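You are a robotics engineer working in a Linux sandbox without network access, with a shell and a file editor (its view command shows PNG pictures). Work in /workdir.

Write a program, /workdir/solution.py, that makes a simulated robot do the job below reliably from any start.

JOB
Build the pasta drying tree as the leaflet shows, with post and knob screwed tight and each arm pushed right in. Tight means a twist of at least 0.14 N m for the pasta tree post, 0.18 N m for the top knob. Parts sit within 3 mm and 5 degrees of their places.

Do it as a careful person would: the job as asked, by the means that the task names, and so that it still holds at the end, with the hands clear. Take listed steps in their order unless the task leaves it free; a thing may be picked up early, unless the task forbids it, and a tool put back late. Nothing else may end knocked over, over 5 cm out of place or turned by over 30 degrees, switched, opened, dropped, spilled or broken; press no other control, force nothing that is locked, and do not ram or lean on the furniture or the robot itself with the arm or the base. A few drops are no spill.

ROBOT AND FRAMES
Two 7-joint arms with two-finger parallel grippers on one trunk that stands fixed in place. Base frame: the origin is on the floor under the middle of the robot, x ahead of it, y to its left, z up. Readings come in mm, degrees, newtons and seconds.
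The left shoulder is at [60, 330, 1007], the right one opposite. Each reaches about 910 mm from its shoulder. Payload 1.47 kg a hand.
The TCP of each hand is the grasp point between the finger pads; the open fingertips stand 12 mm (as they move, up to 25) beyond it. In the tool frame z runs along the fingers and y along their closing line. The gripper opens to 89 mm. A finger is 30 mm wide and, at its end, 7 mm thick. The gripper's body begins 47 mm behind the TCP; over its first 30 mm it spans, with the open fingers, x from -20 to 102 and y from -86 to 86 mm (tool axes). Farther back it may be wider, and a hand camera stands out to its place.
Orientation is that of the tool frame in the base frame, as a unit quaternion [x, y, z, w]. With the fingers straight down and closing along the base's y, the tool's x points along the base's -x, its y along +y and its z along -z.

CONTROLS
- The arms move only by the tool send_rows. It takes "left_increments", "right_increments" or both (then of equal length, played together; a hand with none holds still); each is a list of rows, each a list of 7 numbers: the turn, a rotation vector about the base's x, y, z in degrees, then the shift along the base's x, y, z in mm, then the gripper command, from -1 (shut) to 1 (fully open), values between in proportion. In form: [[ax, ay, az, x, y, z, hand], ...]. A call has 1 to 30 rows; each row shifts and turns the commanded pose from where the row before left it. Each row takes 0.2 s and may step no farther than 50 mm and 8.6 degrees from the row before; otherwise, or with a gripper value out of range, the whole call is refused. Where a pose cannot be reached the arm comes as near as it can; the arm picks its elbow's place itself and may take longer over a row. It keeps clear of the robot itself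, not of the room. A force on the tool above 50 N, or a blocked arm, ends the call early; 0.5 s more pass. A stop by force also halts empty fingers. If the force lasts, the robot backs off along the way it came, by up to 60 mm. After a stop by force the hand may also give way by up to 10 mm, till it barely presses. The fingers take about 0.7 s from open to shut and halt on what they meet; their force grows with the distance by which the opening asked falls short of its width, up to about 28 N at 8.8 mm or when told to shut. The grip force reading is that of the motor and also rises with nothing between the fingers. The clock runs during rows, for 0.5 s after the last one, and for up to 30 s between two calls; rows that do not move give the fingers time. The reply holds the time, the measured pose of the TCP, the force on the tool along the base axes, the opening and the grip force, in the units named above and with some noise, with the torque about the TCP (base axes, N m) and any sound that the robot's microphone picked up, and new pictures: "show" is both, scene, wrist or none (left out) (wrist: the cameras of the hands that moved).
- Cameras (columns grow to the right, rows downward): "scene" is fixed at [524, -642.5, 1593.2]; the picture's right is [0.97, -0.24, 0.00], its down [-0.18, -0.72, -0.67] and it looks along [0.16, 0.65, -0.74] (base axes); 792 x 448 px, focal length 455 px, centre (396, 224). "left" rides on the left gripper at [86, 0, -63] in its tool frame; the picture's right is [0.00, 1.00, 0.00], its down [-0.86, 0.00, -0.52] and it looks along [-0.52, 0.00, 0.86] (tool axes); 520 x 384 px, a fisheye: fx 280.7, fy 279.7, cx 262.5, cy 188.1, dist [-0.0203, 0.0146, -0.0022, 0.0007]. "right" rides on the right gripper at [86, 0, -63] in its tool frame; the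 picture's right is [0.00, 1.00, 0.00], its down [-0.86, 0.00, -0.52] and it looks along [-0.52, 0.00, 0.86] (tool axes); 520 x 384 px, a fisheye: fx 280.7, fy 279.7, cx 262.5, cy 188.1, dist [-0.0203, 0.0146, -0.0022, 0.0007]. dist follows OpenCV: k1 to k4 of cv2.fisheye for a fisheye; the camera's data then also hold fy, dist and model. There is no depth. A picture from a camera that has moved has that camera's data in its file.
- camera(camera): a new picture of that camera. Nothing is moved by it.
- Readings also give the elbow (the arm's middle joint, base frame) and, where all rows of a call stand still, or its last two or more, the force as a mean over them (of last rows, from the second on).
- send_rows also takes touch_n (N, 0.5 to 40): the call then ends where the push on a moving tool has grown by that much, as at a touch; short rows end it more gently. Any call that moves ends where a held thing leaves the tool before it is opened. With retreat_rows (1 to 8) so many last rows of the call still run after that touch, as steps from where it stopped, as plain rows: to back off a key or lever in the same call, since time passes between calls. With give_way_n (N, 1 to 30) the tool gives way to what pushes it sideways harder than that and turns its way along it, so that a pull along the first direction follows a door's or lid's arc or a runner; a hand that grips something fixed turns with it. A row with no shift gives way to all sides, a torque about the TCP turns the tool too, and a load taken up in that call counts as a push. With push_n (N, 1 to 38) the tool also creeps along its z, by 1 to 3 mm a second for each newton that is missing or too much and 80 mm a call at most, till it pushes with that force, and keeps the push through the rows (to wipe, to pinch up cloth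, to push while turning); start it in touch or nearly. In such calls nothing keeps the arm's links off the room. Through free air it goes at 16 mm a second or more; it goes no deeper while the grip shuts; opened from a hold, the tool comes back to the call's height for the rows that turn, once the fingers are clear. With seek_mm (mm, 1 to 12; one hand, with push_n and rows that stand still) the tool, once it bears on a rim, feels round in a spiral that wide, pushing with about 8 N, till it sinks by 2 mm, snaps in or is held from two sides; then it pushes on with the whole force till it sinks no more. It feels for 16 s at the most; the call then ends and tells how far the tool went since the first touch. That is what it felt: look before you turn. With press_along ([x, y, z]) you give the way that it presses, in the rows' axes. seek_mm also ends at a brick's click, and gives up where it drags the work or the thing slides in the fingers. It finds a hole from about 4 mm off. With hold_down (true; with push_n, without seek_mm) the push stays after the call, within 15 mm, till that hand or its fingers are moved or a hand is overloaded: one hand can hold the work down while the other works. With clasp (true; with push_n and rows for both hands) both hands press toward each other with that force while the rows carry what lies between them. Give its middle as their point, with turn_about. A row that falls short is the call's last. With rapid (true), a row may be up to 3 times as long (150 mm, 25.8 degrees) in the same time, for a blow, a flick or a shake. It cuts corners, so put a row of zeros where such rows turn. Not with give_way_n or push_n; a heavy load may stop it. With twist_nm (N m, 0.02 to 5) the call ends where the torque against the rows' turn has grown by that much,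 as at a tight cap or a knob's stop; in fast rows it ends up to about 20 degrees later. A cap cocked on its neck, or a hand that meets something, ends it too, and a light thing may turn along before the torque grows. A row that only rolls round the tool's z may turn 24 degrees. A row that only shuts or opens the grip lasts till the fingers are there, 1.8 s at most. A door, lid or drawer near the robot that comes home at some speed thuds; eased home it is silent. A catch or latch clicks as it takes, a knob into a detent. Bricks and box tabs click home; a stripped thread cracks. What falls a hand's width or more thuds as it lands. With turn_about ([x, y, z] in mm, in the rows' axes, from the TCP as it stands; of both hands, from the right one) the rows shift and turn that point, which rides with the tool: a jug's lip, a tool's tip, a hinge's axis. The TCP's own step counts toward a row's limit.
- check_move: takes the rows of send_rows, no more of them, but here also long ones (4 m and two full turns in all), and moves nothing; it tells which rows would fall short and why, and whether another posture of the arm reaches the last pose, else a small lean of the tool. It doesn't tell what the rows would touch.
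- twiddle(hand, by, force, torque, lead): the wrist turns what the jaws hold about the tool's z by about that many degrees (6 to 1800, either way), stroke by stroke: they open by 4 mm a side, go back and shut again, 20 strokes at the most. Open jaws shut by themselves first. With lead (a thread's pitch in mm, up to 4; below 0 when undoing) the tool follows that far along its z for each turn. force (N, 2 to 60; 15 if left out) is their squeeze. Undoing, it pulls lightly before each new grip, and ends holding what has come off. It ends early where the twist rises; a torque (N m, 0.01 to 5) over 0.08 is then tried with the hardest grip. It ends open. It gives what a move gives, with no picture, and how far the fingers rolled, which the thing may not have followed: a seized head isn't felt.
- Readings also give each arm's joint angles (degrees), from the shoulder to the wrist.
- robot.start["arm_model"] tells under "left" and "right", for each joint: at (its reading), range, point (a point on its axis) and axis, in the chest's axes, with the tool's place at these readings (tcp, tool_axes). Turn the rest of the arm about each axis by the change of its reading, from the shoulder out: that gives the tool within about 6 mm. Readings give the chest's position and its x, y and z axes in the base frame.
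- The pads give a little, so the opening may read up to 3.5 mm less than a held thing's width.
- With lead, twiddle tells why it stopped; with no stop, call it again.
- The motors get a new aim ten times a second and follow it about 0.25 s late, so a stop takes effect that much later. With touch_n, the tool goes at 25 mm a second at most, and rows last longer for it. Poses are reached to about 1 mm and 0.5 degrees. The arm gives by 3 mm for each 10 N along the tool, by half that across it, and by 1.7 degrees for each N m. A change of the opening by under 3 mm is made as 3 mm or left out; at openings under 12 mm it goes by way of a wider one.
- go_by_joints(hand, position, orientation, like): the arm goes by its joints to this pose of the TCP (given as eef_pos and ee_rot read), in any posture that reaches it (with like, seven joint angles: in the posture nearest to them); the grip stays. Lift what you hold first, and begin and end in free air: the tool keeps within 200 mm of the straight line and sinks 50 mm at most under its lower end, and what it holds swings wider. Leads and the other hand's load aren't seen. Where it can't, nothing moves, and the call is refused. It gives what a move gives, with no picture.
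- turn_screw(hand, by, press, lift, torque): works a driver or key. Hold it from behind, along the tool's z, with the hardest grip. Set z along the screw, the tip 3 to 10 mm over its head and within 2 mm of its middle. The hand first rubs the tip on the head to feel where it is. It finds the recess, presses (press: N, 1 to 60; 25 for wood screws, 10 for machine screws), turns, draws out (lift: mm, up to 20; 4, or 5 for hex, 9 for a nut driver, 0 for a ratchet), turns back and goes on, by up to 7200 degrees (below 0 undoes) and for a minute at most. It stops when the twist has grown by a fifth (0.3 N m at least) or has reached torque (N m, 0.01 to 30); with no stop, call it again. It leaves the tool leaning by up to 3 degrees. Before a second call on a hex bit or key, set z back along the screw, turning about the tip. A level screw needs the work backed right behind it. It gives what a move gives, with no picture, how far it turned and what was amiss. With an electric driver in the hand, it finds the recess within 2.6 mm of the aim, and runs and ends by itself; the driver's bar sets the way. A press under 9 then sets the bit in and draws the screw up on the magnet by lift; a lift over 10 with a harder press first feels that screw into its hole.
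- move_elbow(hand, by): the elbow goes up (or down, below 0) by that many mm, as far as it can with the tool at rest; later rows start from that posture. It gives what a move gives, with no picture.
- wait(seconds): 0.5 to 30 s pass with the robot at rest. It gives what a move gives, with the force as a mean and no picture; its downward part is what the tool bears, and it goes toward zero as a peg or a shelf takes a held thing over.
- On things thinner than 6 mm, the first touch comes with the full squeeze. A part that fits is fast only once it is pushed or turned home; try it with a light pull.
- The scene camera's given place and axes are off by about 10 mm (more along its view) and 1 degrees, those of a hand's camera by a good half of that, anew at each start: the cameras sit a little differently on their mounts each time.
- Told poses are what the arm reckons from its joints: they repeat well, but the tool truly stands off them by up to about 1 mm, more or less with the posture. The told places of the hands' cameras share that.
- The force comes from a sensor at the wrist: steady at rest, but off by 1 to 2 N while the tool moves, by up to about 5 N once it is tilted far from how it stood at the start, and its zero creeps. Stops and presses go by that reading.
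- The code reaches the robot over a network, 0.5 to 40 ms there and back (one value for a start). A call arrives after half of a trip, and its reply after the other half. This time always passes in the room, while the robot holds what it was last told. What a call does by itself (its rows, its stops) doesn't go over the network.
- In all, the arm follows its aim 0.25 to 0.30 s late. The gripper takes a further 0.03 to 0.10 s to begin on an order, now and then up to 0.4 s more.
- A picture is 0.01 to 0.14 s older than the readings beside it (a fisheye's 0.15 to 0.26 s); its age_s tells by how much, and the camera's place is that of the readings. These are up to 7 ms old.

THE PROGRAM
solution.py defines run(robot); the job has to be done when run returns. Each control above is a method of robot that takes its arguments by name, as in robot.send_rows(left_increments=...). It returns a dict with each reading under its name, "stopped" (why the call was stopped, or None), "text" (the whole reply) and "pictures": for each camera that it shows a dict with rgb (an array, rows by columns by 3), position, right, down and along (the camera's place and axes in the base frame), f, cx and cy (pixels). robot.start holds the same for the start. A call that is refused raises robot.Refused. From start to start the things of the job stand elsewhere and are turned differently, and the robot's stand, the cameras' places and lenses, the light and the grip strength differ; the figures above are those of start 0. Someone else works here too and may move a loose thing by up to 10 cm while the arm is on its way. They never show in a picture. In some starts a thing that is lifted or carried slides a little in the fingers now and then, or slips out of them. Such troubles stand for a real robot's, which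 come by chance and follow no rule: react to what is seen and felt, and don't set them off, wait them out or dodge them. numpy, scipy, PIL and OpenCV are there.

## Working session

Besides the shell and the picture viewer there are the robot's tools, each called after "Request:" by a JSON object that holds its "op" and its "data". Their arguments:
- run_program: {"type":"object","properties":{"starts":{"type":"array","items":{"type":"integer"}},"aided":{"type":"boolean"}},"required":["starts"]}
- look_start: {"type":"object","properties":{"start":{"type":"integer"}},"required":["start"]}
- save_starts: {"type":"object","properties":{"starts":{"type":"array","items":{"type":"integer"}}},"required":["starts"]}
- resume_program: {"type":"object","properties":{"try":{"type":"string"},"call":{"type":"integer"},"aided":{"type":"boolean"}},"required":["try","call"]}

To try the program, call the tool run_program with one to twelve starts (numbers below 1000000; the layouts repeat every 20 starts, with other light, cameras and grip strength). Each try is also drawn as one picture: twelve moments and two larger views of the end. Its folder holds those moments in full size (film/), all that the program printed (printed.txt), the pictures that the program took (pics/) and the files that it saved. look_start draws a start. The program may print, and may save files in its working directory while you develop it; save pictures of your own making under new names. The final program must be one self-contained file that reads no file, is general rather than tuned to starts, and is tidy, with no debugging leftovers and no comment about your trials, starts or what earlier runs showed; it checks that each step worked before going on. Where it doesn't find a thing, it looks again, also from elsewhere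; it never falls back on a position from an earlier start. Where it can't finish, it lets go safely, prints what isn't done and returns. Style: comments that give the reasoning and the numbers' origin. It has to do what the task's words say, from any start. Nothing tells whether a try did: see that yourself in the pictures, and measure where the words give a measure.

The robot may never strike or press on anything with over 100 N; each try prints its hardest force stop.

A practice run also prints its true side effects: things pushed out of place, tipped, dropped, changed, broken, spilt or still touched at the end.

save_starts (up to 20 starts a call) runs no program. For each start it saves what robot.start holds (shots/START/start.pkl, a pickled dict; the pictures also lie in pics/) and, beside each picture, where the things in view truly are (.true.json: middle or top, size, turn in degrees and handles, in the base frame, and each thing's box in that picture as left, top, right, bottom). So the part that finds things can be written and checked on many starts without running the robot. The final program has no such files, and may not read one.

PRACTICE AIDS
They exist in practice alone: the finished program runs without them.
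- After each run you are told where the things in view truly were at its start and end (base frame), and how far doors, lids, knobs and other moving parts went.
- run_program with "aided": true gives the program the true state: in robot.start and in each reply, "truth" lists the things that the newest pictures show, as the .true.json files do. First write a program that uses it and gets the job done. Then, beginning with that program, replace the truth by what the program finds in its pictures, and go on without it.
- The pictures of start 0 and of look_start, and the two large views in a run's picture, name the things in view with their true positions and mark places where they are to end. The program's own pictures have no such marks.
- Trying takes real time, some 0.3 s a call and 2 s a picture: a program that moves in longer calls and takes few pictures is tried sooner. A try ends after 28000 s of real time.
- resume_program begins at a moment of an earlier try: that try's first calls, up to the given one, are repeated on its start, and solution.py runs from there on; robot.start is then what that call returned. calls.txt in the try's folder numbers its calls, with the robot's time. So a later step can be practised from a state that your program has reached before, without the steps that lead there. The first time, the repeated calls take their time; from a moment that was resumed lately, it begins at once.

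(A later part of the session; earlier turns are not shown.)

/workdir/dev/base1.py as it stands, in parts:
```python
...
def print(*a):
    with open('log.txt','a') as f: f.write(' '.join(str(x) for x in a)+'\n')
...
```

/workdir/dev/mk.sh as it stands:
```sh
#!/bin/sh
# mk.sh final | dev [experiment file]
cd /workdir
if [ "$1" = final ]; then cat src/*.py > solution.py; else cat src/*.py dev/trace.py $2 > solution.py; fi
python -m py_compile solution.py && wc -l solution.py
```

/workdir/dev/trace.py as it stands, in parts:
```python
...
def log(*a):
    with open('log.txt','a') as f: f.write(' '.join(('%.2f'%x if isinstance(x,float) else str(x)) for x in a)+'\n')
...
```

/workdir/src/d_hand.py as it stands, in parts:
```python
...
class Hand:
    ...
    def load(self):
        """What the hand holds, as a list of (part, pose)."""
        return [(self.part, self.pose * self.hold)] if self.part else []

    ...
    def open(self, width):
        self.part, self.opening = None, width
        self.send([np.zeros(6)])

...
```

```bash
cd /workdir && awk '/== STEP add_arm right/{c++} c>=2' runs/039_start35/log.txt | grep -v TRUE | cut -c1-170 | grep -nE "STEP|SETB|LOOK|find |refit|HOLD|take|held" | head -90
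```

```text
1:== STEP add_arm right square hub call 1082 t 1489.90
5:LOOK 108_look_round t1499 call 1088
6:   find short arm 3 [0.6 0.5 0.9]
8:LOOK 109_take t1503 call 1091
9:   refit short arm s 1.00 moved [ 0.1 -0.5  0. ] err [ 0.8 -0.1  0. ]
10:   take.move r t1504 [ 624.4 -315.   829.8] az2.4 F [-1.8 -0.6  0.8] Tz0.01 g24.5 J -9 18 9 129 -11 7 7 
11:   take.move r t1505 [ 623.  -315.3  829.9] az2.4 F [-1.6 -0.5  0.2] Tz0.01 g24.5 J -8 18 8 129 -11 7 8 
12:   take.move r t1506 [ 624.2 -315.1  829.2] az2.4 F [-1.8 -0.5  0.5] Tz0.01 g24.5 J -9 18 9 129 -11 7 7 
13:   take.feel r t1509 [ 624.3 -315.1  773.5] az2.5 F [-1.5 -0.5  0.8] Tz0.00 g24.5 J -4 27 3 128 -13 0 9 
14:   take.move r t1510 [ 623.2 -315.4  774.7] az2.2 F [-1.6 -0.5  0.8] Tz0.01 g24.5 J -3 26 2 128 -13 0 10 
15:   take.move r t1511 [ 624.6 -314.6  774.7] az2.2 F [-1.6 -0.2  1.1] Tz0.00 g24.5 J -3 26 3 128 -13 0 10 
16:   take.move r t1512 [ 623.  -315.3  774.6] az2.2 F [-1.7 -0.5  0.9] Tz0.00 g24.5 J -3 26 3 128 -13 0 10 
17:   take.move r t1513 [ 624.4 -314.8  774.7] az2.2 F [-1.8 -0.5  1.2] Tz0.02 g24.5 J -3 26 3 128 -13 0 10 
18:LOOK 110_take t1513 call 1101
19:   refit short arm s 0.92 moved [-0.2 -0.1  0. ] err [ 0.7 -0.2  0. ]
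20:   take.shut_on r t1514 [ 624.4 -315.3  774.8] az2.4 F [-1.4 -0.4  0.3] Tz0.01 g9.6 J -4 26 3 128 -13 0 10 
21:SETBACK the short arm slipped out of the fingers
22:   take.move r t1516 [ 623.  -314.8  829. ] az2.5 F [-1.5 -0.2  0.6] Tz-0.01 g0.0 J -8 18 8 129 -11 7 7 STOP stopped in row 5 (right hand): the held thing left the tool;
26:== STEP add_arm right square hub call 1106 t 1521.10
28:LOOK 111_look_round t1524 call 1110
29:   find short arm 3 [0.3 3.  0.5]
31:LOOK 112_take t1528 call 1113
32:   refit short arm s 0.95 moved [ 0.  -0.4  0. ] err [ 0.6 -0.4  0. ]
33:   take.move r t1529 [ 626.9 -385.   829.1] az2.3 F [-1.9 -0.4  0.7] Tz0.00 g23.9 J -19 19 12 127 0 8 -9 
34:   take.move r t1530 [ 626.7 -385.7  830. ] az2.3 F [-1.4 -0.4  0.7] Tz0.01 g23.9 J -20 19 14 127 0 8 -10 
35:   take.move r t1531 [ 626.5 -385.8  828.8] az2.3 F [-1.3 -0.6  0.9] Tz0.01 g23.9 J -19 19 12 127 0 8 -9 
36:   take.move r t1531 [ 626.9 -384.9  830. ] az2.4 F [-1.1 -0.3  0.8] Tz0.00 g23.9 J -18 19 12 128 -1 8 -9 
37:   take.feel r t1534 [ 626.6 -384.9  774.9] az2.4 F [-1.7 -0.9  0.9] Tz0.04 g23.9 J -15 27 9 127 -2 0 -8 
38:   take.move r t1535 [ 626.4 -385.3  774.2] az2.3 F [-1.3 -0.6  0.4] Tz0.01 g23.9 J -17 27 11 127 -2 0 -9 
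39:LOOK 113_take t1536 call 1121
40:   refit short arm s 0.96 moved [-0.3 -0.3  0. ] err [ 0.3 -0.7  0. ]
41:   take.shut_on r t1537 [ 626.4 -385.3  774.2] az2.3 F [-1.4 -0.8  0.4] Tz0.01 g9.6 J -17 27 11 127 -2 0 -9 
42:   take.move r t1539 [ 626.3 -385.8  830.2] az1.8 F [-1.5 -0.4  0.4] Tz-0.01 g9.6 J -18 19 12 127 -1 8 -8 
47:LOOK 114_show t1548 call 1130
49:   HOLD short arm seen-believed [1.9 0.9 0.4] [ 0.5  0.  -0.8] ang 0.82 true-believed [ 0.2  0.2 -1.1] s 1.00 
51:LOOK 115_insert t1557 call 1134
52:   held-true [ 0.1 -0.4  0.4] ztop [1076.0, 1092.0] tilt 40 yaw 87.00
70:LOOK 116_look_down t1586 call 1152
73:== STEP add_arm right square hub call 1152 t 1586.80
77:LOOK 117_look_round t1594 call 1157
78:   find short arm 2 [3.  0.2]
81:LOOK 118_look_round t1599 call 1162
82:   find short arm 2 [3.  0.2]
85:LOOK 119_look_round t1602 call 1166
86:   find short arm 2 [3.  0.6]
89:LOOK 120_look_round t1604 call 1170
90:   find short arm 2 [0.4 3. ]
93:LOOK 121_look_round t1608 call 1175
94:   find short arm 2 [3.1 0.5]
97:LOOK 122_look_round t1612 call 1180
98:   find short arm 2 [3.  0.4]
101:LOOK 123_look_round t1615 call 1185
102:   find short arm 2 [3.  0.4]
105:LOOK 124_look_round t1618 call 1189
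106:   find short arm 2 [3.  0.4]
107:SETBACK the short arm couldn't be picked up
110:== STEP add_arm right square hub call 1191 t 1621.60
112:LOOK 125_look_round t1623 call 1194
113:   find short arm 2 [3.  0.4]
116:LOOK 126_look_round t1626 call 1198
117:   find short arm 2 [3.  0.4]
120:LOOK 127_look_round t1630 call 1203
121:   find short arm 2 [3.1 0.4]
124:LOOK 128_look_round t1633 call 1207
125:   find short arm 2 [3.  0.4]
128:LOOK 129_look_round t1636 call 1211
129:   find short arm 2 [0.7 3. ]
132:LOOK 130_look_round t1638 call 1215
133:   find short arm 2 [3.  0.3]
136:LOOK 131_look_round t1642 call 1220
137:   find short arm 2 [3.  0.4]
140:LOOK 132_look_round t1645 call 1224
141:   find short arm 2 [0.5 3. ]
142:SETBACK the short arm couldn't be picked up
145:== STEP add_arm right square hub call 1226 t 1648.50
147:LOOK 133_look_round t1650 call 1229
148:   find short arm 2 [0.6 3.1]
151:LOOK 134_look_round t1653 call 1233
152:   find short arm 2 [0.5 3.1]
155:LOOK 135_look_round t1656 call 1237
156:   find short arm 2 [3.  0.5]
159:LOOK 136_look_round t1660 call 1242
160:   find short arm 2 [0.5 3. ]
163:LOOK 137_look_round t1663 call 1247
164:   find short arm 2 [0.3 3. ]
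167:LOOK 138_look_round t1666 call 1251
168:   find short arm 2 [3.1 0.3]
171:LOOK 139_look_round t1669 call 1255
172:   find short arm 2 [0.5 3. ]
175:LOOK 140_look_round t1672 call 1259
```

```bash
cd /workdir && cat dev/show.py | head -40; python dev/show.py 3 1 039_start17/046 039_start17/047 039_start17/048 039_start35/110 039_start35/111 039_start35/117; python - <<'EOF'
import pickle,glob
for r,n,k in (('039_start17','048','knob'),('039_start35','117','short')):
    d=pickle.load(open(glob.glob(f'/workdir/runs/{r}/{n}_*.pkl')[0],'rb'))
    for x in d['truth']:
        if k in x['name']: print(x)
EOF
```

```text
# show.py cols scale run/num ... : saved looks with the program's model drawn in
exec(open('dev/vlib.py').read())
ims=[]
for f in sys.argv[3:]:
    v=load2('runs/'+f); th=(v.tree.things() if v.tree else [])+v.load
    ims.append(draw(v,th,float(sys.argv[2]),th))
sheet(ims,int(sys.argv[1]))
{'name': 'top knob', 'centre': [792.0, -181.0, 760.0], 'size': [34.0, 32.0, 34.0], 'yaw': 136.0, 'tilt': 90, 'foot_top_z': [739.0, 781.0]}
{'name': 'short drying arm', 'centre': [721.0, 35.0, 999.0], 'size': [135.0, 10.0, 10.0], 'yaw': -2.0, 'tilt': 79, 'foot_top_z': [991.0, 1008.0]}
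{'name': 'short drying arm', 'centre': [625.0, -319.0, 764.0], 'size': [135.0, 10.0, 10.0], 'yaw': -3.0, 'tilt': 11, 'foot_top_z': [754.0, 773.0]}
{'name': 'short drying arm', 'centre': [625.0, -350.0, 761.0], 'size': [135.0, 10.0, 10.0], 'yaw': 2.0, 'tilt': 11, 'foot_top_z': [755.0, 767.0]}
{'name': 'short drying arm', 'centre': [649.0, 117.0, 1000.0], 'size': [135.0, 10.0, 10.0], 'yaw': 85.0, 'tilt': 38, 'foot_top_z': [991.0, 1009.0]}
```

```bash
cd /workdir && cat src/c_view.py
```

```text
# ---------------------------------------------------------------- pictures

class View:
    """One picture of a hand camera, with the tool's pose and the fingers' gap at the time."""

    def __init__(self, picture, tool, gap, mount, tint):
        axes = np.column_stack([picture[key] for key in ("right", "down", "along")])
        self.told = Pose(picture["position"], Rotation.from_matrix(axes).as_matrix())
        self.focal = vec(picture["f"], picture["fy"])
        self.centre = vec(picture["cx"], picture["cy"])
        self.dist = np.array(picture["dist"])
        self.picture, self.rgb, self.tool, self.gap = picture, picture["rgb"], tool, gap
        self.remount(mount)

        r, g, b = cv2.split(cv2.GaussianBlur(self.rgb.astype(np.float32), (0, 0), 0.7))
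        # Colour counts more than brightness in an edge, so shadows' borders are weak.
        self.tones = cv2.merge([r - b, r - g, 0.2 * (r + g + b)])
        # Log ratios don't change with the light's strength. Warmth: trays -0.2, fingers 0.1,
        # woods over 0.4. Redness over that of the table (`tint`): dark wood 0.24, knob over 0.5.
        red, yellow = np.log((r + 8) / (g + 8)), np.log((g + 8) / (b + 8))
        self.warmth = red + yellow
        self.warm = np.clip((self.warmth - 0.15) / 0.2, 0, 1)
        self.redness = red - 0.65 * yellow
        dark = np.clip((self.redness - tint - 0.08) / 0.1, 0, 1)
        bright = np.clip((self.redness - tint - 0.36) / 0.14, 0, 1)
        self.colours = {"pale": self.warm * (1 - dark), "dark": self.warm * (dark - bright),
                        "red": bright}

        # What the fingers, the lens's rim and the palm (at the bottom) hide. Before the mount
        # is known the fingers may stand 25 pixels off.
        mask = self.cover([tool(box(*b) * [1, side, 1]) for b in gripper_boxes(gap)
                           for side in (1, -1)], 3 if mount.any() else 25)
        rows, columns = np.indices(mask.shape)
        mask[np.hypot(columns - self.centre[0], rows - self.centre[1]) > 285] = 1
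        mask[:3] = mask[-22:] = mask[:, :3] = mask[:, -3:] = 1
        self.blind = np.float32(mask)

    def remount(self, mount):
        """`mount` corrects the camera's told place: shift (mm) and turn (degrees), own axes."""
        self.eye = self.told * Pose(mount[:3], turn(mount[3:], 1))

    def project(self, points):
        q = (points - self.eye.p) @ self.eye.R
        r = np.hypot(q[..., 0], q[..., 1]) + 1e-9
        angle = np.arctan2(r, q[..., 2])
        scale = angle * (1 + np.polyval([*self.dist[::-1], 0], angle ** 2)) / r
        return q[..., :2] * scale[..., None] * self.focal + self.centre

    @staticmethod
    def sample(image, pixels, outside=0.0):
        grid = np.float32(pixels).reshape(-1, pixels.shape[-2], 2)
        values = cv2.remap(image, grid, None, cv2.INTER_LINEAR, borderValue=outside)
        return values.reshape(pixels.shape[:-1] + image.shape[2:])

    def sees(self, points, others=()):
        """Which points are in the picture and behind neither the hand nor `others`."""
        seen = self.sample(self.blind, self.project(points), 1.0) < 0.1
        for part, pose in others:
            back = pose.inverse()
            seen &= ~part.hides(back(self.eye.p), back(points), 1.0)
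        return seen

    def spread(self, line, step):
        """Points about `step` pixels apart along a polyline, with its direction there."""
        lengths = np.linalg.norm(np.diff(self.project(line), axis=0), axis=1) + 1e-9
        ends = np.cumsum(lengths)
        at = np.arange(min(step, ends[-1]) / 2, ends[-1], step)
        i = np.searchsorted(ends, at)
        side = line[i + 1] - line[i]
        return line[i + 1] - side * ((ends[i] - at) / lengths[i])[:, None], unit(side)

    def silhouette(self, corners, step):
        """The outline of a convex solid: the hull of its corners as seen from the camera."""
        rays = unit(corners - self.eye.p)
        ahead = unit(rays.mean(0))
        across = unit(np.cross(self.eye.R[:, 1], ahead))
        flat = rays @ np.column_stack([across, np.cross(ahead, across)])
        flat *= 1000 / np.maximum(rays @ ahead, 0.02)[:, None]
        hull = cv2.convexHull(np.float32(flat), returnPoints=False)[:, 0]
        return self.spread(corners[np.append(hull, hull[0])], step)

    def cover(self, solids, margin=0):
        """The mask of the pixels that these solids fill."""
        mask = np.zeros(self.rgb.shape[:2], np.uint8)
        for corners in solids:
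            outline = self.project(self.silhouette(corners, 3)[0])
            cv2.fillPoly(mask, [np.int32(np.round(outline))], 1)
        return cv2.dilate(mask, np.ones((2 * margin + 1,) * 2, np.uint8))

    def contour(self, part, pose, others=(), step=2.0):
        """Points of the part's outline and marks that can be seen, with their directions."""
        pieces = [self.silhouette(pose(solid), step) for solid in part.solids]
        for line, normals in part.marks:
            line = pose(line)
            if np.all(normals @ pose.R.T @ unit(self.eye.p - line.mean(0)) > 0.25):
                pieces.append(self.spread(line, step))
        points, ways = (np.vstack(arrays) for arrays in zip(*pieces))
        seen = self.sees(points, others)
        if len(part.solids) > 1:
            back = pose.inverse()
            seen &= ~part.hides(back(self.eye.p), back(points), -0.3)
        return points[seen], ways[seen]

    def edges(self, points, ways, reach):
        """The strongest edge near each point, across its line: pixel, normal and strength."""
        pixels = self.project(points)
        normals = unit(self.project(points + 0.1 * ways) - pixels + 1e-12)[:, ::-1] * [1, -1]
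        steps = np.arange(-reach - 1.5, reach + 1.6, 0.5)
        profile = self.sample(self.tones, pixels[:, None] + steps[:, None] * normals[:, None])
        slope = np.linalg.norm(profile[:, 3:] - profile[:, :-3], axis=2)
        steps = steps[:-3] + 0.75
        peaks = slope[:, 1:-1] * (slope[:, 1:-1] >= slope[:, :-2]) * (slope[:, 1:-1] > slope[:, 2:])
        k = np.argmax(peaks / (1 + (steps[1:-1] / reach) ** 2), axis=1)
        n = np.arange(len(points))
        a, b, c = slope[n, k], slope[n, k + 1], slope[n, k + 2]
        offset = steps[k + 1] + 0.25 * np.clip((a - c) / np.minimum(a - 2 * b + c, -1e-6), -1, 1)
        return pixels + offset[:, None] * normals, normals, peaks[n, k]


# ---------------------------------------------------------------- fitting shapes to edges

def shifts(size, *ways):
    return [np.r_[size * np.asarray(way, float), 0, 0, 0] for way in ways]


def turns(size, *axes):
    return [np.r_[0, 0, 0, size * np.asarray(axis, float)] for axis in axes]


# Twists (shift, turn) that a fit may use; their size is about what the start may be off by.
SLIDE, RISE, SPIN = shifts(5, [1, 0, 0], [0, 1, 0]), shifts(3, UP), turns(5, UP)
WEAK_EDGE = 6.0     # the grain of the picture makes slopes of up to about 5


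def robust_step(residuals, count, strength, reach):
    """One linearised least-squares step that discounts weak edges and far ones."""
    r = residuals(np.zeros(count))
    J = np.column_stack([(residuals(e * 0.01) - r) / 0.01 for e in np.eye(count)])
    x = np.zeros(count)
    for _ in range(10):
        w = np.clip(strength / 20, 0, 1) / (1 + ((r + J @ x) / (0.45 * reach)) ** 2) ** 2
        x = -np.linalg.solve(J.T @ (J * w[:, None]) + 0.5 * np.eye(count), J.T @ (w * r))
    return x


def narrowing(reach):
    return [r for r in (16, 11, 7, 5, 3) if r <= reach] + [2, 2]


def agreement(view, part, pose, others=()):
    """The share of the visible contour that has an edge. The part's two ends and two flanks
    count alike, else any long strip would pass for an arm."""
    points, ways = view.contour(part, pose, others)
    if len(points) < 20:
        return 0.0
    # An edge may be off by a pixel or, from close by, by the 0.6 mm that the shapes are good to.
    slack = np.maximum(1.0, 0.6 * view.focal[0] / np.linalg.norm(points - view.eye.p, axis=1))
    pixels, _, strength = view.edges(points, ways, 2)
    good = (np.linalg.norm(pixels - view.project(points), axis=1) < slack) & (strength > WEAK_EDGE)
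    if abs(pose.axis[2]) > 0.7:
        return float(good.mean())
    local = pose.inverse()(points)
    flank = np.abs(ways @ pose.axis) > 0.7
    side = np.where(flank, (points - pose.p) @ np.cross(pose.axis, view.eye.p - pose.p), local[:, 2])
    groups = [good[(flank == f) & ((side > 0) == s)] for f in (0, 1) for s in (0, 1)]
    shares = [g.mean() for g in groups if len(g) >= 3]
    return float(0.7 * np.mean(shares) + 0.3 * min(shares))


def fit(views, part, pose, freedom, reach=7, others=()):
    """Moves the part by the `freedom` twists till its contour lies on the pictures' edges.
    Returns the pose and its agreement with the last picture."""
    freedom = np.array(freedom)
    for r in narrowing(reach):
        matches = []
        for view in views:
            points, ways = view.contour(part, pose, others)
            if len(points) < 20:
                return pose, 0.0
            matches.append((view, pose.inverse()(points), *view.edges(points, ways, r)))

        def residuals(x):
            moved = pose.nudged(x @ freedom)
            return np.concatenate([np.sum((view.project(moved(local)) - pixels) * normals, 1)
                                   for view, local, pixels, normals, _ in matches])

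        strength = np.concatenate([m[-1] for m in matches])
        pose = pose.nudged(robust_step(residuals, len(freedom), strength, r) @ freedom)
    return pose, agreement(views[-1], part, pose, others)


def best(*fits):
    return max(fits, key=lambda pose_and_score: pose_and_score[1])


def colour_share(view, part, pose, others=()):
    """How much of the part's place has the part's colour; 0 if little of it is in view."""
    points = []
    for solid in map(pose, part.solids):
        middle, outline = solid.mean(0), view.silhouette(solid, 3)[0]
        points += [middle + share * (outline - middle) for share in (0.5, 0.7, 0.85)]
    points = np.vstack(points)
    points += unit(view.eye.p - points) * part.width / 2        # out to the part's near side
    seen = view.sees(points, others)
    if seen.mean() < 0.3:
        return 0.0
    return float(view.sample(view.colours[part.colour], view.project(points[seen])).mean())


def calibrate(views, foot):
    """The camera's mount from pictures of the foot taken with open fingers. The fingers tie
    the camera to the tool, the foot seen from several sides settles how it is turned.
    Returns the mount, the foot's pose and the worst agreement of a picture."""
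    first = views[0]
    # The fingers are dark and stay put: the pictures' brightest pixels show them alone.
    fingers = View(dict(first.picture, rgb=np.max([v.rgb for v in views], axis=0)),
                   first.tool, first.gap, np.zeros(6), 0)
    y = first.gap / 2
    pads = [box((-14.75, 14.75), (s * (y + 0.45), s * (y + 8.1)), (-40, 11)) for s in (1, -1)]
    sizes = vec(6, 6, 6, 0.6, 0.6, 0.6, 8, 8)
    state = np.zeros(8)

    def apply(x):
        for view in views + [fingers]:
            view.remount(x[:6])
        return vec(x[6], x[7], 0)

    for round_, reach in enumerate((16, 11, 7, 3, 7, 5, 3, 2, 2)):
        shift = apply(state)
        matches = []
        for view in views:
            points, ways = view.contour(FOOT, foot.shifted(shift))
            keep = points[:, 2] > (TABLE_Z + 5 if reach < 5 else 0)     # the base lies in shadow
            if keep.any():
                matches.append((view, points[keep] - shift, 1,
                                *view.edges(points[keep], ways[keep], reach)))
        for pad in pads if round_ > 3 else ():
            points, ways = fingers.silhouette(fingers.tool(pad), 1.0)
            local = fingers.tool.inverse()(points)
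            # Only near its tip is the pad free of the knuckle; its corners are rounded.
            keep = ((local[:, 2] > np.where(local[:, 0] > 0, 2, -25))
                    & (np.linalg.norm(local[:, None] - pad, axis=2).min(1) > 1.5))
            matches.append((fingers, points[keep], 0,
                            *fingers.edges(points[keep], ways[keep], reach)))

        def residuals(x):
            moved = apply(state + x * sizes)
            return np.concatenate([np.sum((view.project(points + k * moved) - pixels) * normals, 1)
                                   for view, points, k, pixels, normals, _ in matches])

        state += sizes * robust_step(residuals, 8, np.concatenate([m[-1] for m in matches]), reach)
    foot = foot.shifted(apply(state))
    return state[:6], foot, min(agreement(view, FOOT, foot) for view in views)


# ---------------------------------------------------------------- finding loose parts

def resting_poses(part, fallen=False):
    """How a part rests in its tray, or after a fall: poses at the origin, one for each yaw."""
    def on_side(step, height):
        period = 360 if part in (POST, KNOB) else 180
        return [lying([0, 0, TRAY_Z + height], a) for a in range(0, period, step)]

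    if part is FOOT:
        return [standing([0, 0, TABLE_Z])]
    if part.length > 100:       # the racks hold the post's axis 22 above the tray, an arm's 17
        return on_side(3, part.width / 2 if fallen else 22 if part is POST else 17)
    if part.sides:
        z = (TABLE_Z if fallen else TRAY_Z) - part.low
        return [standing([0, 0, z], a) for a in range(0, 360 // part.sides, 10)]
    return on_side(15, part.width / 2) if fallen else [standing([0, 0, TRAY_Z - part.low])]


def is_astray(part, pose):
    """Whether the part has to be put right before it can be taken for the tree."""
    if part in (LONG, SHORT):
        return pose.p[2] != TRAY_Z + 17
    return part in (SPACER, KNOB) and pose.axis[2] < 0.5


def footprint_kernel(part, pose, cell):
    """Weights that give the colour within the part's footprint less that in a band round it."""
    half = int(np.abs(pose(np.vstack(part.solids))[:, :2]).max() / cell) + 5
    fine = np.zeros((4 * (2 * half + 1),) * 2, np.uint8)
    for solid in part.solids:
        corners = np.int32(np.round((pose(solid)[:, :2] / cell + half) * 4 + 1.5))
        cv2.fillConvexPoly(fine, cv2.convexHull(corners), 1)
    away = cv2.distanceTransform(1 - fine, cv2.DIST_L2, 3) * cell / 4
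    inside, band = (cv2.resize(np.float32(m), None, fx=0.25, fy=0.25, interpolation=cv2.INTER_AREA)
                    for m in (fine, (away > 2) & (away < 8)))
    return inside / inside.sum() - band / band.sum()


def guesses(view, part, poses, count, others, cell=2.0):
    """The `count` places where the picture, seen from above, best shows the part's footprint."""
    xs, ys = np.arange(440, 1000, cell), view.eye.p[1] + np.arange(-420, 420, cell)
    level = poses[0](vec(0, 0, part.high if part.colour == "dark" else 0))[2]
    pixels = view.project(np.stack([*np.meshgrid(xs, ys), np.full((len(ys), len(xs)), level)], -1))
    hidden = np.maximum(view.blind, view.cover([p(s) for o, p in others for s in o.solids]))
    plan = view.sample((view.colours[part.colour] - 0.3) * (1 - hidden), pixels)
    scores, which = np.full(plan.shape, -1, np.float32), np.zeros(plan.shape, int)
    for i, pose in enumerate(poses):
        score = cv2.filter2D(plan, -1, footprint_kernel(part, pose, cell))
        which[score > scores] = i
        scores = np.maximum(scores, score)
    found = []
    while len(found) < count and scores.max() > 0.25:
        row, column = np.unravel_index(np.argmax(scores), scores.shape)
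        pose = poses[which[row, column]].shifted(vec(xs[column], ys[row], 0))
        found.append(pose)
        for solid in part.solids:
            corners = cv2.convexHull(np.int32((pose(solid)[:, :2] - [xs[0], ys[0]]) / cell))
            cv2.fillConvexPoly(scores, corners, -1)
            cv2.polylines(scores, [corners], True, -1, 5)
    return found


def between_ends(view, part, pose):
    """Slides a long part along its axis to where most of it has its colour."""
    line = pose(np.outer(np.arange(part.low - 30, part.high + 30), UP))
    colour = view.sample((view.colours[part.colour] - 0.5) * (1 - view.blind), view.project(line))
    sums = np.convolve(colour, np.ones(int(part.length)), "valid")
    offsets = np.arange(len(sums)) - 30
    return pose.shifted(pose.axis * offsets[np.argmax(sums - 0.02 * np.abs(offsets))])


def refit(view, part, pose, others=()):
    """Fits a resting part near `pose`. Returns the pose and its agreement, 0 if the colour is wrong."""
    freedom = SLIDE + (SPIN if part.sides or pose.axis[2] < 0.9 else [])
    if part.length > 100 and is_astray(part, pose):     # it may lie on a rack or on other arms
        freedom = freedom + RISE
    pose, score = fit([view], part, pose, freedom, 7, others)
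    if part.length > 100 and score < 0.9:
        again = fit([view], part, between_ends(view, part, pose), freedom, 5, others)
        pose, score = best((pose, score), again)
    return pose, score * (colour_share(view, part, pose, others) > 0.5)


def find(view, part, count=1, others=(), fallen=False):
    """Up to `count` such parts in the picture, the clearest first."""
    fits = [refit(view, part, guess, others)
            for guess in guesses(view, part, resting_poses(part, fallen), count + 2, others)]
    found = []
    for pose, score in sorted(fits, key=lambda f: -f[1]):
        if score > 0.62 and all(norm(pose.p - other.p) > 0.8 * part.width for other in found):
            found.append(pose)
    return found[:count]


def table_tint(view):
    """The redness of the table, which is most of what is warm in an overview."""
    return float(np.median(view.redness[(view.warm > 0.9) & (view.blind < 0.5)]))


def free_spot(views, foot, wish, radius, cell=4.0):
    """The place nearest to `wish` with bare table for that radius round it, else the foot's."""
    xs, ys = np.arange(400, 900, cell), np.arange(-300, 300, cell)
    plan = np.stack([*np.meshgrid(xs, ys), np.full((len(ys), len(xs)), TABLE_Z)], -1)
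    under_foot = np.linalg.norm(plan - foot, axis=2) < 100
    seen, wooden = under_foot.copy(), np.ones(plan.shape[:2], bool)
    for view in views:
        pixels = view.project(plan)
        shown = view.sample(view.blind, pixels, 1.0) < 0.1
        warmth = cv2.medianBlur(view.sample(view.warmth, pixels), 5)
        wooden &= ~shown | under_foot | (warmth > np.percentile(warmth[shown], 75) - 0.4)
        seen |= shown
    # The floor may be wooden too, so the table counts only as far as the trays reach.
    front = max(xs[(wooden.mean(0) > 0.9) & (xs < foot[0])], default=0) - 15
    free = np.pad(np.uint8(seen & wooden & (xs > front)), 1)
    spots = plan[cv2.distanceTransform(free, cv2.DIST_L2, 5)[1:-1, 1:-1] > radius / cell]
    return min(spots, key=lambda p: norm(p - wish), default=foot)
```

View /workdir/v/a.png

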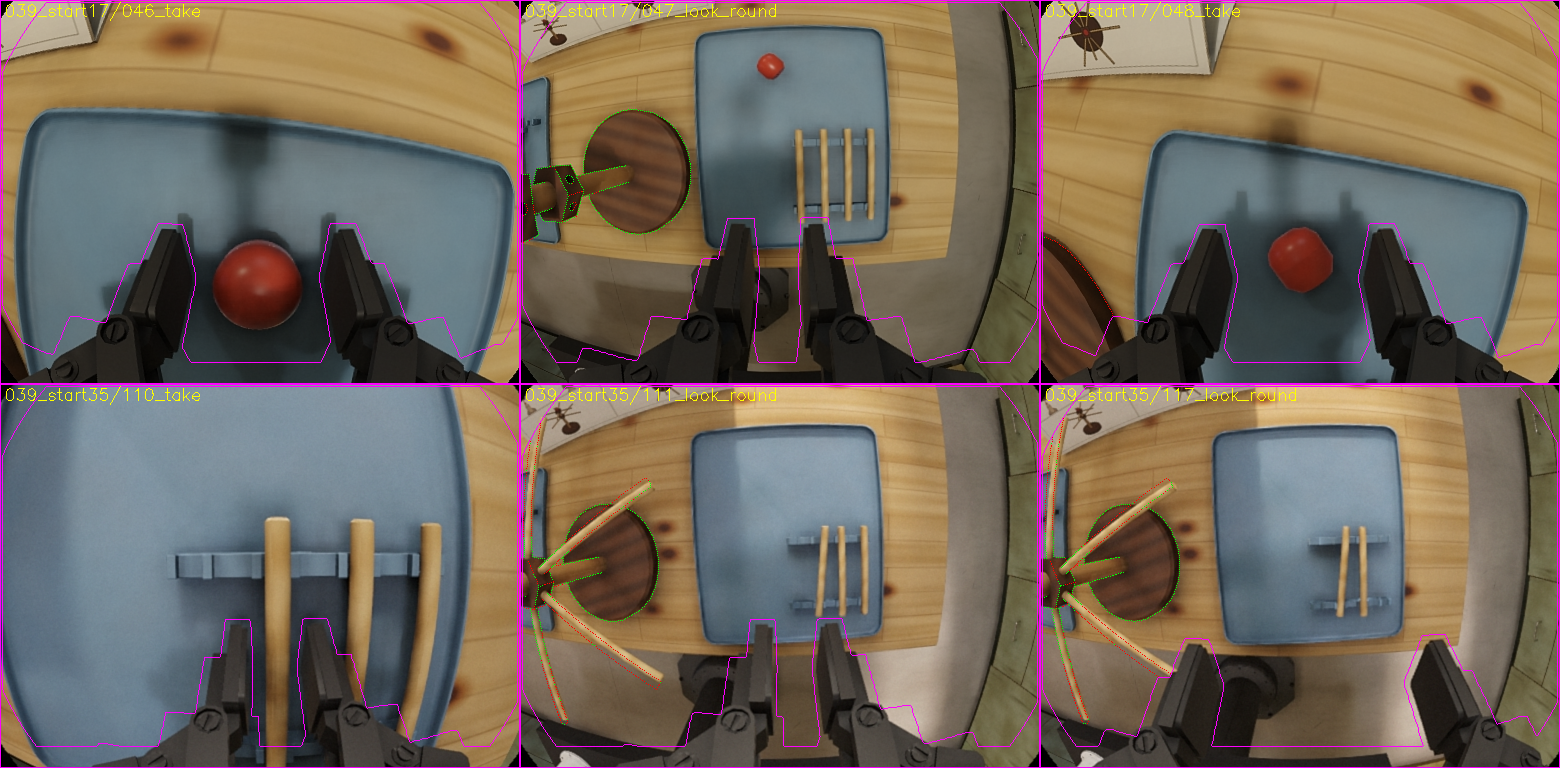

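```bash
cd /workdir && cat > dev/hs.py <<'EOF'
import re,glob,sys,numpy as np
np.set_printoptions(precision=1,suppress=True)
for kind in ('long','short'):
  for f in sorted(glob.glob('runs/%s/log.txt'%sys.argv[1])):
    rows=[]
    for l in open(f):
        if 'HOLD '+kind in l:
            b=[np.array(x.split(),float) for x in re.findall(r'\[([^\]]*)\]',l)]
            ang=float(re.search(r'ang (\S+)',l).group(1)); s=float(re.search(r' s (\S+)',l).group(1))
            if len(b)>2: rows.append(np.r_[b[1],b[1]-b[2],ang,s])
    if rows:
        r=np.array(rows); print(kind,f[5:16],'seen-bel mean',r[:,:3].mean(0),'sd',r[:,:3].std(0),'err mean',r[:,3:6].mean(0),'sd',r[:,3:6].std(0),'ang',r[:,6],'smin',r[:,7].min())
EOF
python dev/hs.py '039_*'; cat dev/res.py; cat dev/vlib.py
```

```text
long 039_start22 seen-bel mean [-1.   0.   1.4] sd [0.6 0.  0.2] err mean [-0.6  0.2  1.3] sd [0.5 0.4 0.3] ang [ 0.1 -0.3 -0.2  0.1  0.  -0.3] smin 0.76
long 039_start27 seen-bel mean [0.  0.  1.1] sd [0.5 0.  0.4] err mean [ 0.4 -0.1  1.2] sd [0.2 0.4 0.3] ang [-0.1 -0.5  0.1 -0.5 -0.1  0.2] smin 0.85
long 039_start35 seen-bel mean [0.9 0.  0.5] sd [0.5 0.  0.1] err mean [0.  0.2 0.6] sd [0.2 0.3 0.3] ang [ 0.   0.2 -0.1 -0.1 -0.   0.2] smin 0.87
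long 039_start40 seen-bel mean [-1.3  0.   0.5] sd [0.3 0.  0.2] err mean [-1.9 -0.   0.5] sd [0.2 0.4 0.3] ang [ 0.   0.1  0.1  0.1 -0.1  0.1] smin 0.86
long 039_start41 seen-bel mean [-1.3  0.   2.7] sd [0.2 0.  0.3] err mean [-1.9 -0.1  2.8] sd [0.3 0.3 0.2] ang [-0.4 -0.5 -0.  -0.1 -0.1  0. ] smin 0.81
long 039_start45 seen-bel mean [0.3 0.  0.9] sd [0.2 0.  0.4] err mean [-0.1 -0.3  1.1] sd [0.2 0.3 0.2] ang [ 1.1 -0.2  0.1 -0.5 -0.1 -0.1] smin 0.84
long 039_start46 seen-bel mean [1.  0.  1.7] sd [0.4 0.  0.2] err mean [0.5 0.1 1.8] sd [0.4 0.3 0.4] ang [-0.1 -0.   0.  -0.  -0.   0. ] smin 0.84
long 039_start49 seen-bel mean [-0.2  0.   2.2] sd [0.2 0.  0.2] err mean [-1.7 -0.9  2.1] sd [0.3 0.4 0.3] ang [0.1 0.  0.1 0.1 0.1 0. ] smin 0.88
long 039_start50 seen-bel mean [-1.9  0.   1.1] sd [0.3 0.  0.3] err mean [-2.7 -0.4  1.1] sd [0.2 0.2 0.3] ang [-0.2 -0.3  0.1  0.4  0.2  0.2] smin 0.88
long 039_start51 seen-bel mean [0.9 0.  1.3] sd [0.3 0.  0.5] err mean [0.8 0.1 1.1] sd [0.3 0.3 0.5] ang [ 0.1 -0.3  0.1  0.1  0.1 -0.1] smin 0.82
long 039_start54 seen-bel mean [-0.7  0.   1.6] sd [0.3 0.  0.2] err mean [-0.9 -0.   1.5] sd [0.3 0.4 0.3] ang [-0.1  0.4  0.5 -0.1 -0.  -0. ] smin 0.67
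short 039_start22 seen-bel mean [2.4 0.  0.3] sd [0.2 0.  0.2] err mean [2.2 0.5 0.3] sd [0.3 0.2 0.3] ang [ 0.2  0.3 -0.3  0.3] smin 0.81
short 039_start27 seen-bel mean [0.1 0.  1.8] sd [0.2 0.  0.1] err mean [0.2 0.1 1.7] sd [0.3 0.1 0.4] ang [ 0.2  0.3 -0.2  0.3] smin 0.77
short 039_start35 seen-bel mean [ 0.2  0.  -0.6] sd [0.3 0.  0.2] err mean [ 0.2 -0.5 -0.2] sd [0.1 0.3 0.6] ang [0.  0.8] smin 1.0
short 039_start40 seen-bel mean [1.  0.  0.2] sd [0.1 0.  0.2] err mean [0.6 0.5 0.2] sd [0.1 0.3 0.3] ang [0.3 0.4 0.2 0.3] smin 0.77
short 039_start41 seen-bel mean [0.7 0.  0.5] sd [0.6 0.  0.3] err mean [-0.1  0.3  0.6] sd [0.2 0.3 0.4] ang [0.2 0.3 0.1 0.1] smin 0.89
short 039_start45 seen-bel mean [0.2 0.  0.3] sd [0.2 0.  0.2] err mean [-0.   0.   0.1] sd [0.2 0.3 0.2] ang [ 0.1 -0.1  0.1 -0.1] smin 0.9
short 039_start46 seen-bel mean [ 0.6  0.  -0.5] sd [0.6 0.  0.3] err mean [ 1.   0.2 -0.3] sd [0.6 0.4 0.3] ang [ 0.2  0.3 -0.2 -0. ] smin 0.87
short 039_start49 seen-bel mean [-2.   0.   0.2] sd [0.4 0.  0.2] err mean [-1.9  0.   0.1] sd [0.6 0.2 0.3] ang [-0.   0.6  0.3  0.1] smin 0.64
short 039_start50 seen-bel mean [-0.3  0.  -1.6] sd [0.2 0.  0.2] err mean [-0.8  0.2 -1.3] sd [0.2 0.3 0.2] ang [0.6 1.  0.5 0.4] smin 0.9
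short 039_start51 seen-bel mean [-0.2  0.  -0.2] sd [0.1 0.  0.2] err mean [-0.1 -0.2 -0.2] sd [0.3 0.2 0.1] ang [0.1 0.3 0.1 0.2] smin 0.88
short 039_start54 seen-bel mean [-0.1  0.   0.2] sd [0.2 0.  0.1] err mean [0.3 0.2 0.2] sd [0.3 0.1 0.4] ang [-0.   0.1  0.1  0.1] smin 0.88
# res.py run look-number experiment.py : dev build that resumes with the program's state at that look (or state call number: sNNN)
import sys,glob,pickle,subprocess
run,n,exp=sys.argv[1:4]
S=sorted(glob.glob(f'runs/{run}/state_*.pk'))
if n[0]=='s':
    d=pickle.load(open(f'runs/{run}/state_%04d.pk'%int(n[1:]),'rb')); d['held']=None
else:
    d=pickle.load(open(S[0],'rb')); l=pickle.load(open(glob.glob(f'runs/{run}/{n}_*.pkl')[0],'rb'))
    d.update(l['tree']); d['held']=l['held'] and (l['side'],*l['held']); d['n']=int(n)
    d['mounts']=[(m,t,0 if l['held'] and l['side']==h else l['last'][h+'_finger_gap']) for (m,t,o),h in zip(d['mounts'],('left','right'))]
    print([x.strip() for x in open(f'runs/{run}/log.txt') if x.startswith('LOOK '+n)])
open('/tmp/exp.py','w').write('STATE=%r\n'%pickle.dumps(d)+open(exp).read())
subprocess.run(['dev/mk.sh','dev','/tmp/exp.py'])
import pickle,glob,sys,time
for _f in ('a_geo','b_parts','c_view'): exec(open('/workdir/src/%s.py'%_f).read())
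np.set_printoptions(precision=2,suppress=True,linewidth=200)
TINT={}
def load(f,mount=np.zeros(6),tint=None):
    d=pickle.load(open(f,'rb')); l=d['last']
    h=min(('left','right'),key=lambda h:norm(np.array(l[h+'_eef_pos'])-d['pic']['position']))
    if isinstance(mount,dict): mount=mount[h]
    if tint is None:
        k=f.rsplit('/',1)[0]+'/c%s0.pkl'%h[0]
        if k not in TINT: TINT[k]=table_tint(load(k,mount,0))
        tint=TINT[k]
    v=View(d['pic'],Pose(l[h+'_eef_pos'],Rotation.from_quat(l[h+'_ee_rot']).as_matrix()),l[h+'_finger_gap'],mount,tint); v.truth=d['truth']; v.hand=h; v.name=f; return v
def true(v,n): return [x for x in v.truth if n in x['name']]
RUNS=sorted(glob.glob('runs/01[67]_start*'),key=lambda s:int(s.split('start')[1]))
MOUNTS=pickle.load(open('dev/mounts.pkl','rb'))
KEY={FOOT:'foot',POST:'post',HEX:'six',SQUARE:'square',SPACER:'spacer',KNOB:'knob',LONG:'long',SHORT:'short'}
def draw(v,things,sc=2,others=(),text=''):
    hidden=v.blind
    im=cv2.resize(v.rgb[...,::-1],None,fx=sc,fy=sc,interpolation=cv2.INTER_CUBIC)
    cs,_=cv2.findContours(cv2.resize(np.uint8(hidden),None,fx=sc,fy=sc),cv2.RETR_LIST,cv2.CHAIN_APPROX_NONE); cv2.drawContours(im,cs,-1,(255,0,255),1)
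    for part,pose in things:
        P,W=v.contour(part,pose,[o for o in others if o[1] is not pose])
        if len(P)==0: continue
        px,n,s=v.edges(P,W,2); q=v.project(P); ok=(np.linalg.norm(px-q,axis=1)<0.9)&(s>WEAK_EDGE)
        for p,o in zip(q,ok): cv2.circle(im,tuple(np.int32(np.round((p+.5)*sc-.5))),1 if sc>2 else 0,(0,255,0) if o else (0,0,255),-1)
    cv2.putText(im,v.name[5:-4]+' '+text,(4,16),0,0.55,(0,255,255),1)
    return im
def sheet(ims,cols,out='v/a.png'):
    h,w=ims[0].shape[:2]; M=np.zeros((h*-(-len(ims)//cols),w*cols,3),np.uint8)
    for k,i in enumerate(ims): M[k//cols*h:k//cols*h+h,k%cols*w:k%cols*w+w]=i
    cv2.imwrite(out,M)
for _f in ('d_hand','e_tree'): exec(open('/workdir/src/%s.py'%_f).read())
PART={v:k for k,v in KEY.items()}
def load2(f):
    f=glob.glob(f+'*.pkl')[0] if not f.endswith('.pkl') else f
    d=pickle.load(open(f,'rb')); l=d['last']; h=d['side']
    v=View(d['pic'],Pose(l[h+'_eef_pos'],Rotation.from_quat(l[h+'_ee_rot']).as_matrix()),l[h+'_finger_gap'],d['mount'],d['tint']); v.truth=d['truth']; v.name=f; v.side=h; v.last=l
    v.tree=None
    if d['tree']:
        t=d['tree']; v.tree=Tree(Pose(*t['frame'])); v.tree.stack={PART[k]:Pose(*p) for k,p in t['stack'].items()}
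        v.tree.arms={(PART[h],i) for h,a in t['arms'].items() for i in a}
    v.load=[(PART[d['held'][0]],v.tool*Pose(*d['held'][1:]))] if d['held'] else []
    return v
```

```bash
cd /workdir && grep -l -E "SETBACK.*(slipped|has slid)" runs/*/log.txt | while read f; do echo "$f: $(grep -E -A1 'SETBACK.*(slipped|has slid)' $f | grep -v '^--' | sed 's/SETBACK the //; s/ az.*STOP/ STOP/; s/ az.*//; s/stopped in //; s/(.* hand): the held thing left the tool//' | tr -s ' ' | tr '\n' ' ' | cut -c1-420)"; done; ls runs | sed 's/_start.*//' | sort | uniq -c | tail -12 | tr '\n' ' '
```

```text
runs/033_start3/log.txt: long arm slipped out of the fingers  take.shift l t2103 [685.8 448.7 830.1] STOP row 5 ;  
runs/037_start17/log.txt: long arm slipped out of the fingers  push.worm l t1173 [749.4 43. 935.8] STOP row 7 ; heard: thud 
runs/037_start19/log.txt: long arm slipped out of the fingers  push.worm l t1091 [710.6 -64.4 936.8] STOP row 24 ; heard: thud long arm slipped out of the fingers  take.move l t1255 [727.9 492.6 829.3] STOP row 5 ;  
runs/038_start19/log.txt: long arm has slid in the fingers  rise.move l t1147 [ 680.2 330.3 1085.4] short arm has slid in the fingers  rise.move r t1661 [ 680.2 -330.1 1084.6] 
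runs/038_start23/log.txt: long arm has slid in the fingers  rise.move l t1421 [ 680.8 330.2 1084.6] 
runs/038_start35/log.txt: short arm has slid in the fingers  rise.move r t1706 [ 680.5 -329.7 1085.2] 
runs/039_start17/log.txt: knob slipped out of the fingers  pick.move r t579 [ 790.2 -211.4 945.4] STOP row 8 ; heard: thud 
runs/039_start35/log.txt: short arm slipped out of the fingers  take.move r t1516 [ 623. -314.8 829. ] STOP row 5 ; 
      1 028       1 029       1 030       1 031       4 032       2 033      12 034       1 035       1 036      12 037      12 038      12 039 
```

```bash
cd /workdir && cat dev/t9.py; python dev/t9.py 039_start41/$(grep -m1 -o '[0-9]*_show' runs/039_start41/log.txt | cut -c1-3) 039_start50/$(grep -m1 -o '[0-9]*_show' runs/039_start50/log.txt | cut -c1-3) 039_start22/$(grep -o '[0-9]*_show' runs/039_start22/log.txt | tail -1| cut -c1-3) 039_start49/$(grep -o '[0-9]*_show' runs/039_start49/log.txt | tail -1| cut -c1-3)
```

```text
# side views of the held arm with the fit drawn in: t9.py run/look ...
exec(open('dev/vlib.py').read())
class H(Hand):
    def __init__(s,d): s.t=Pose(*d['tool']); s.part=PART[d['part']]; s.hold=Pose(*d['hold']); s.origin=Pose(*d['origin']); s.g=d['gap']
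    pose=property(lambda s:s.t)
    gap=property(lambda s:s.g)
def get(f):
    v=load2(f); h=H(pickle.load(open(v.name[:-4].rsplit('/',1)[0]+'/'+v.name[:-4].rsplit('/',1)[1]+'.hold','rb')))
    body=[(Part("hand","dark",0,[box(*b) for b in hand_boxes(h.gap)]),h.pose)]
    return v,h,body
if __name__=='__main__' and len(sys.argv)>1:
    ims=[]
    for f in sys.argv[1:]:
        v,h,body=get('runs/'+f); p=h.seen_load(v,body)
        ims.append(draw(v,[(h.part,p)],2,body)[130:630,270:770])
    sheet(ims,3)
```

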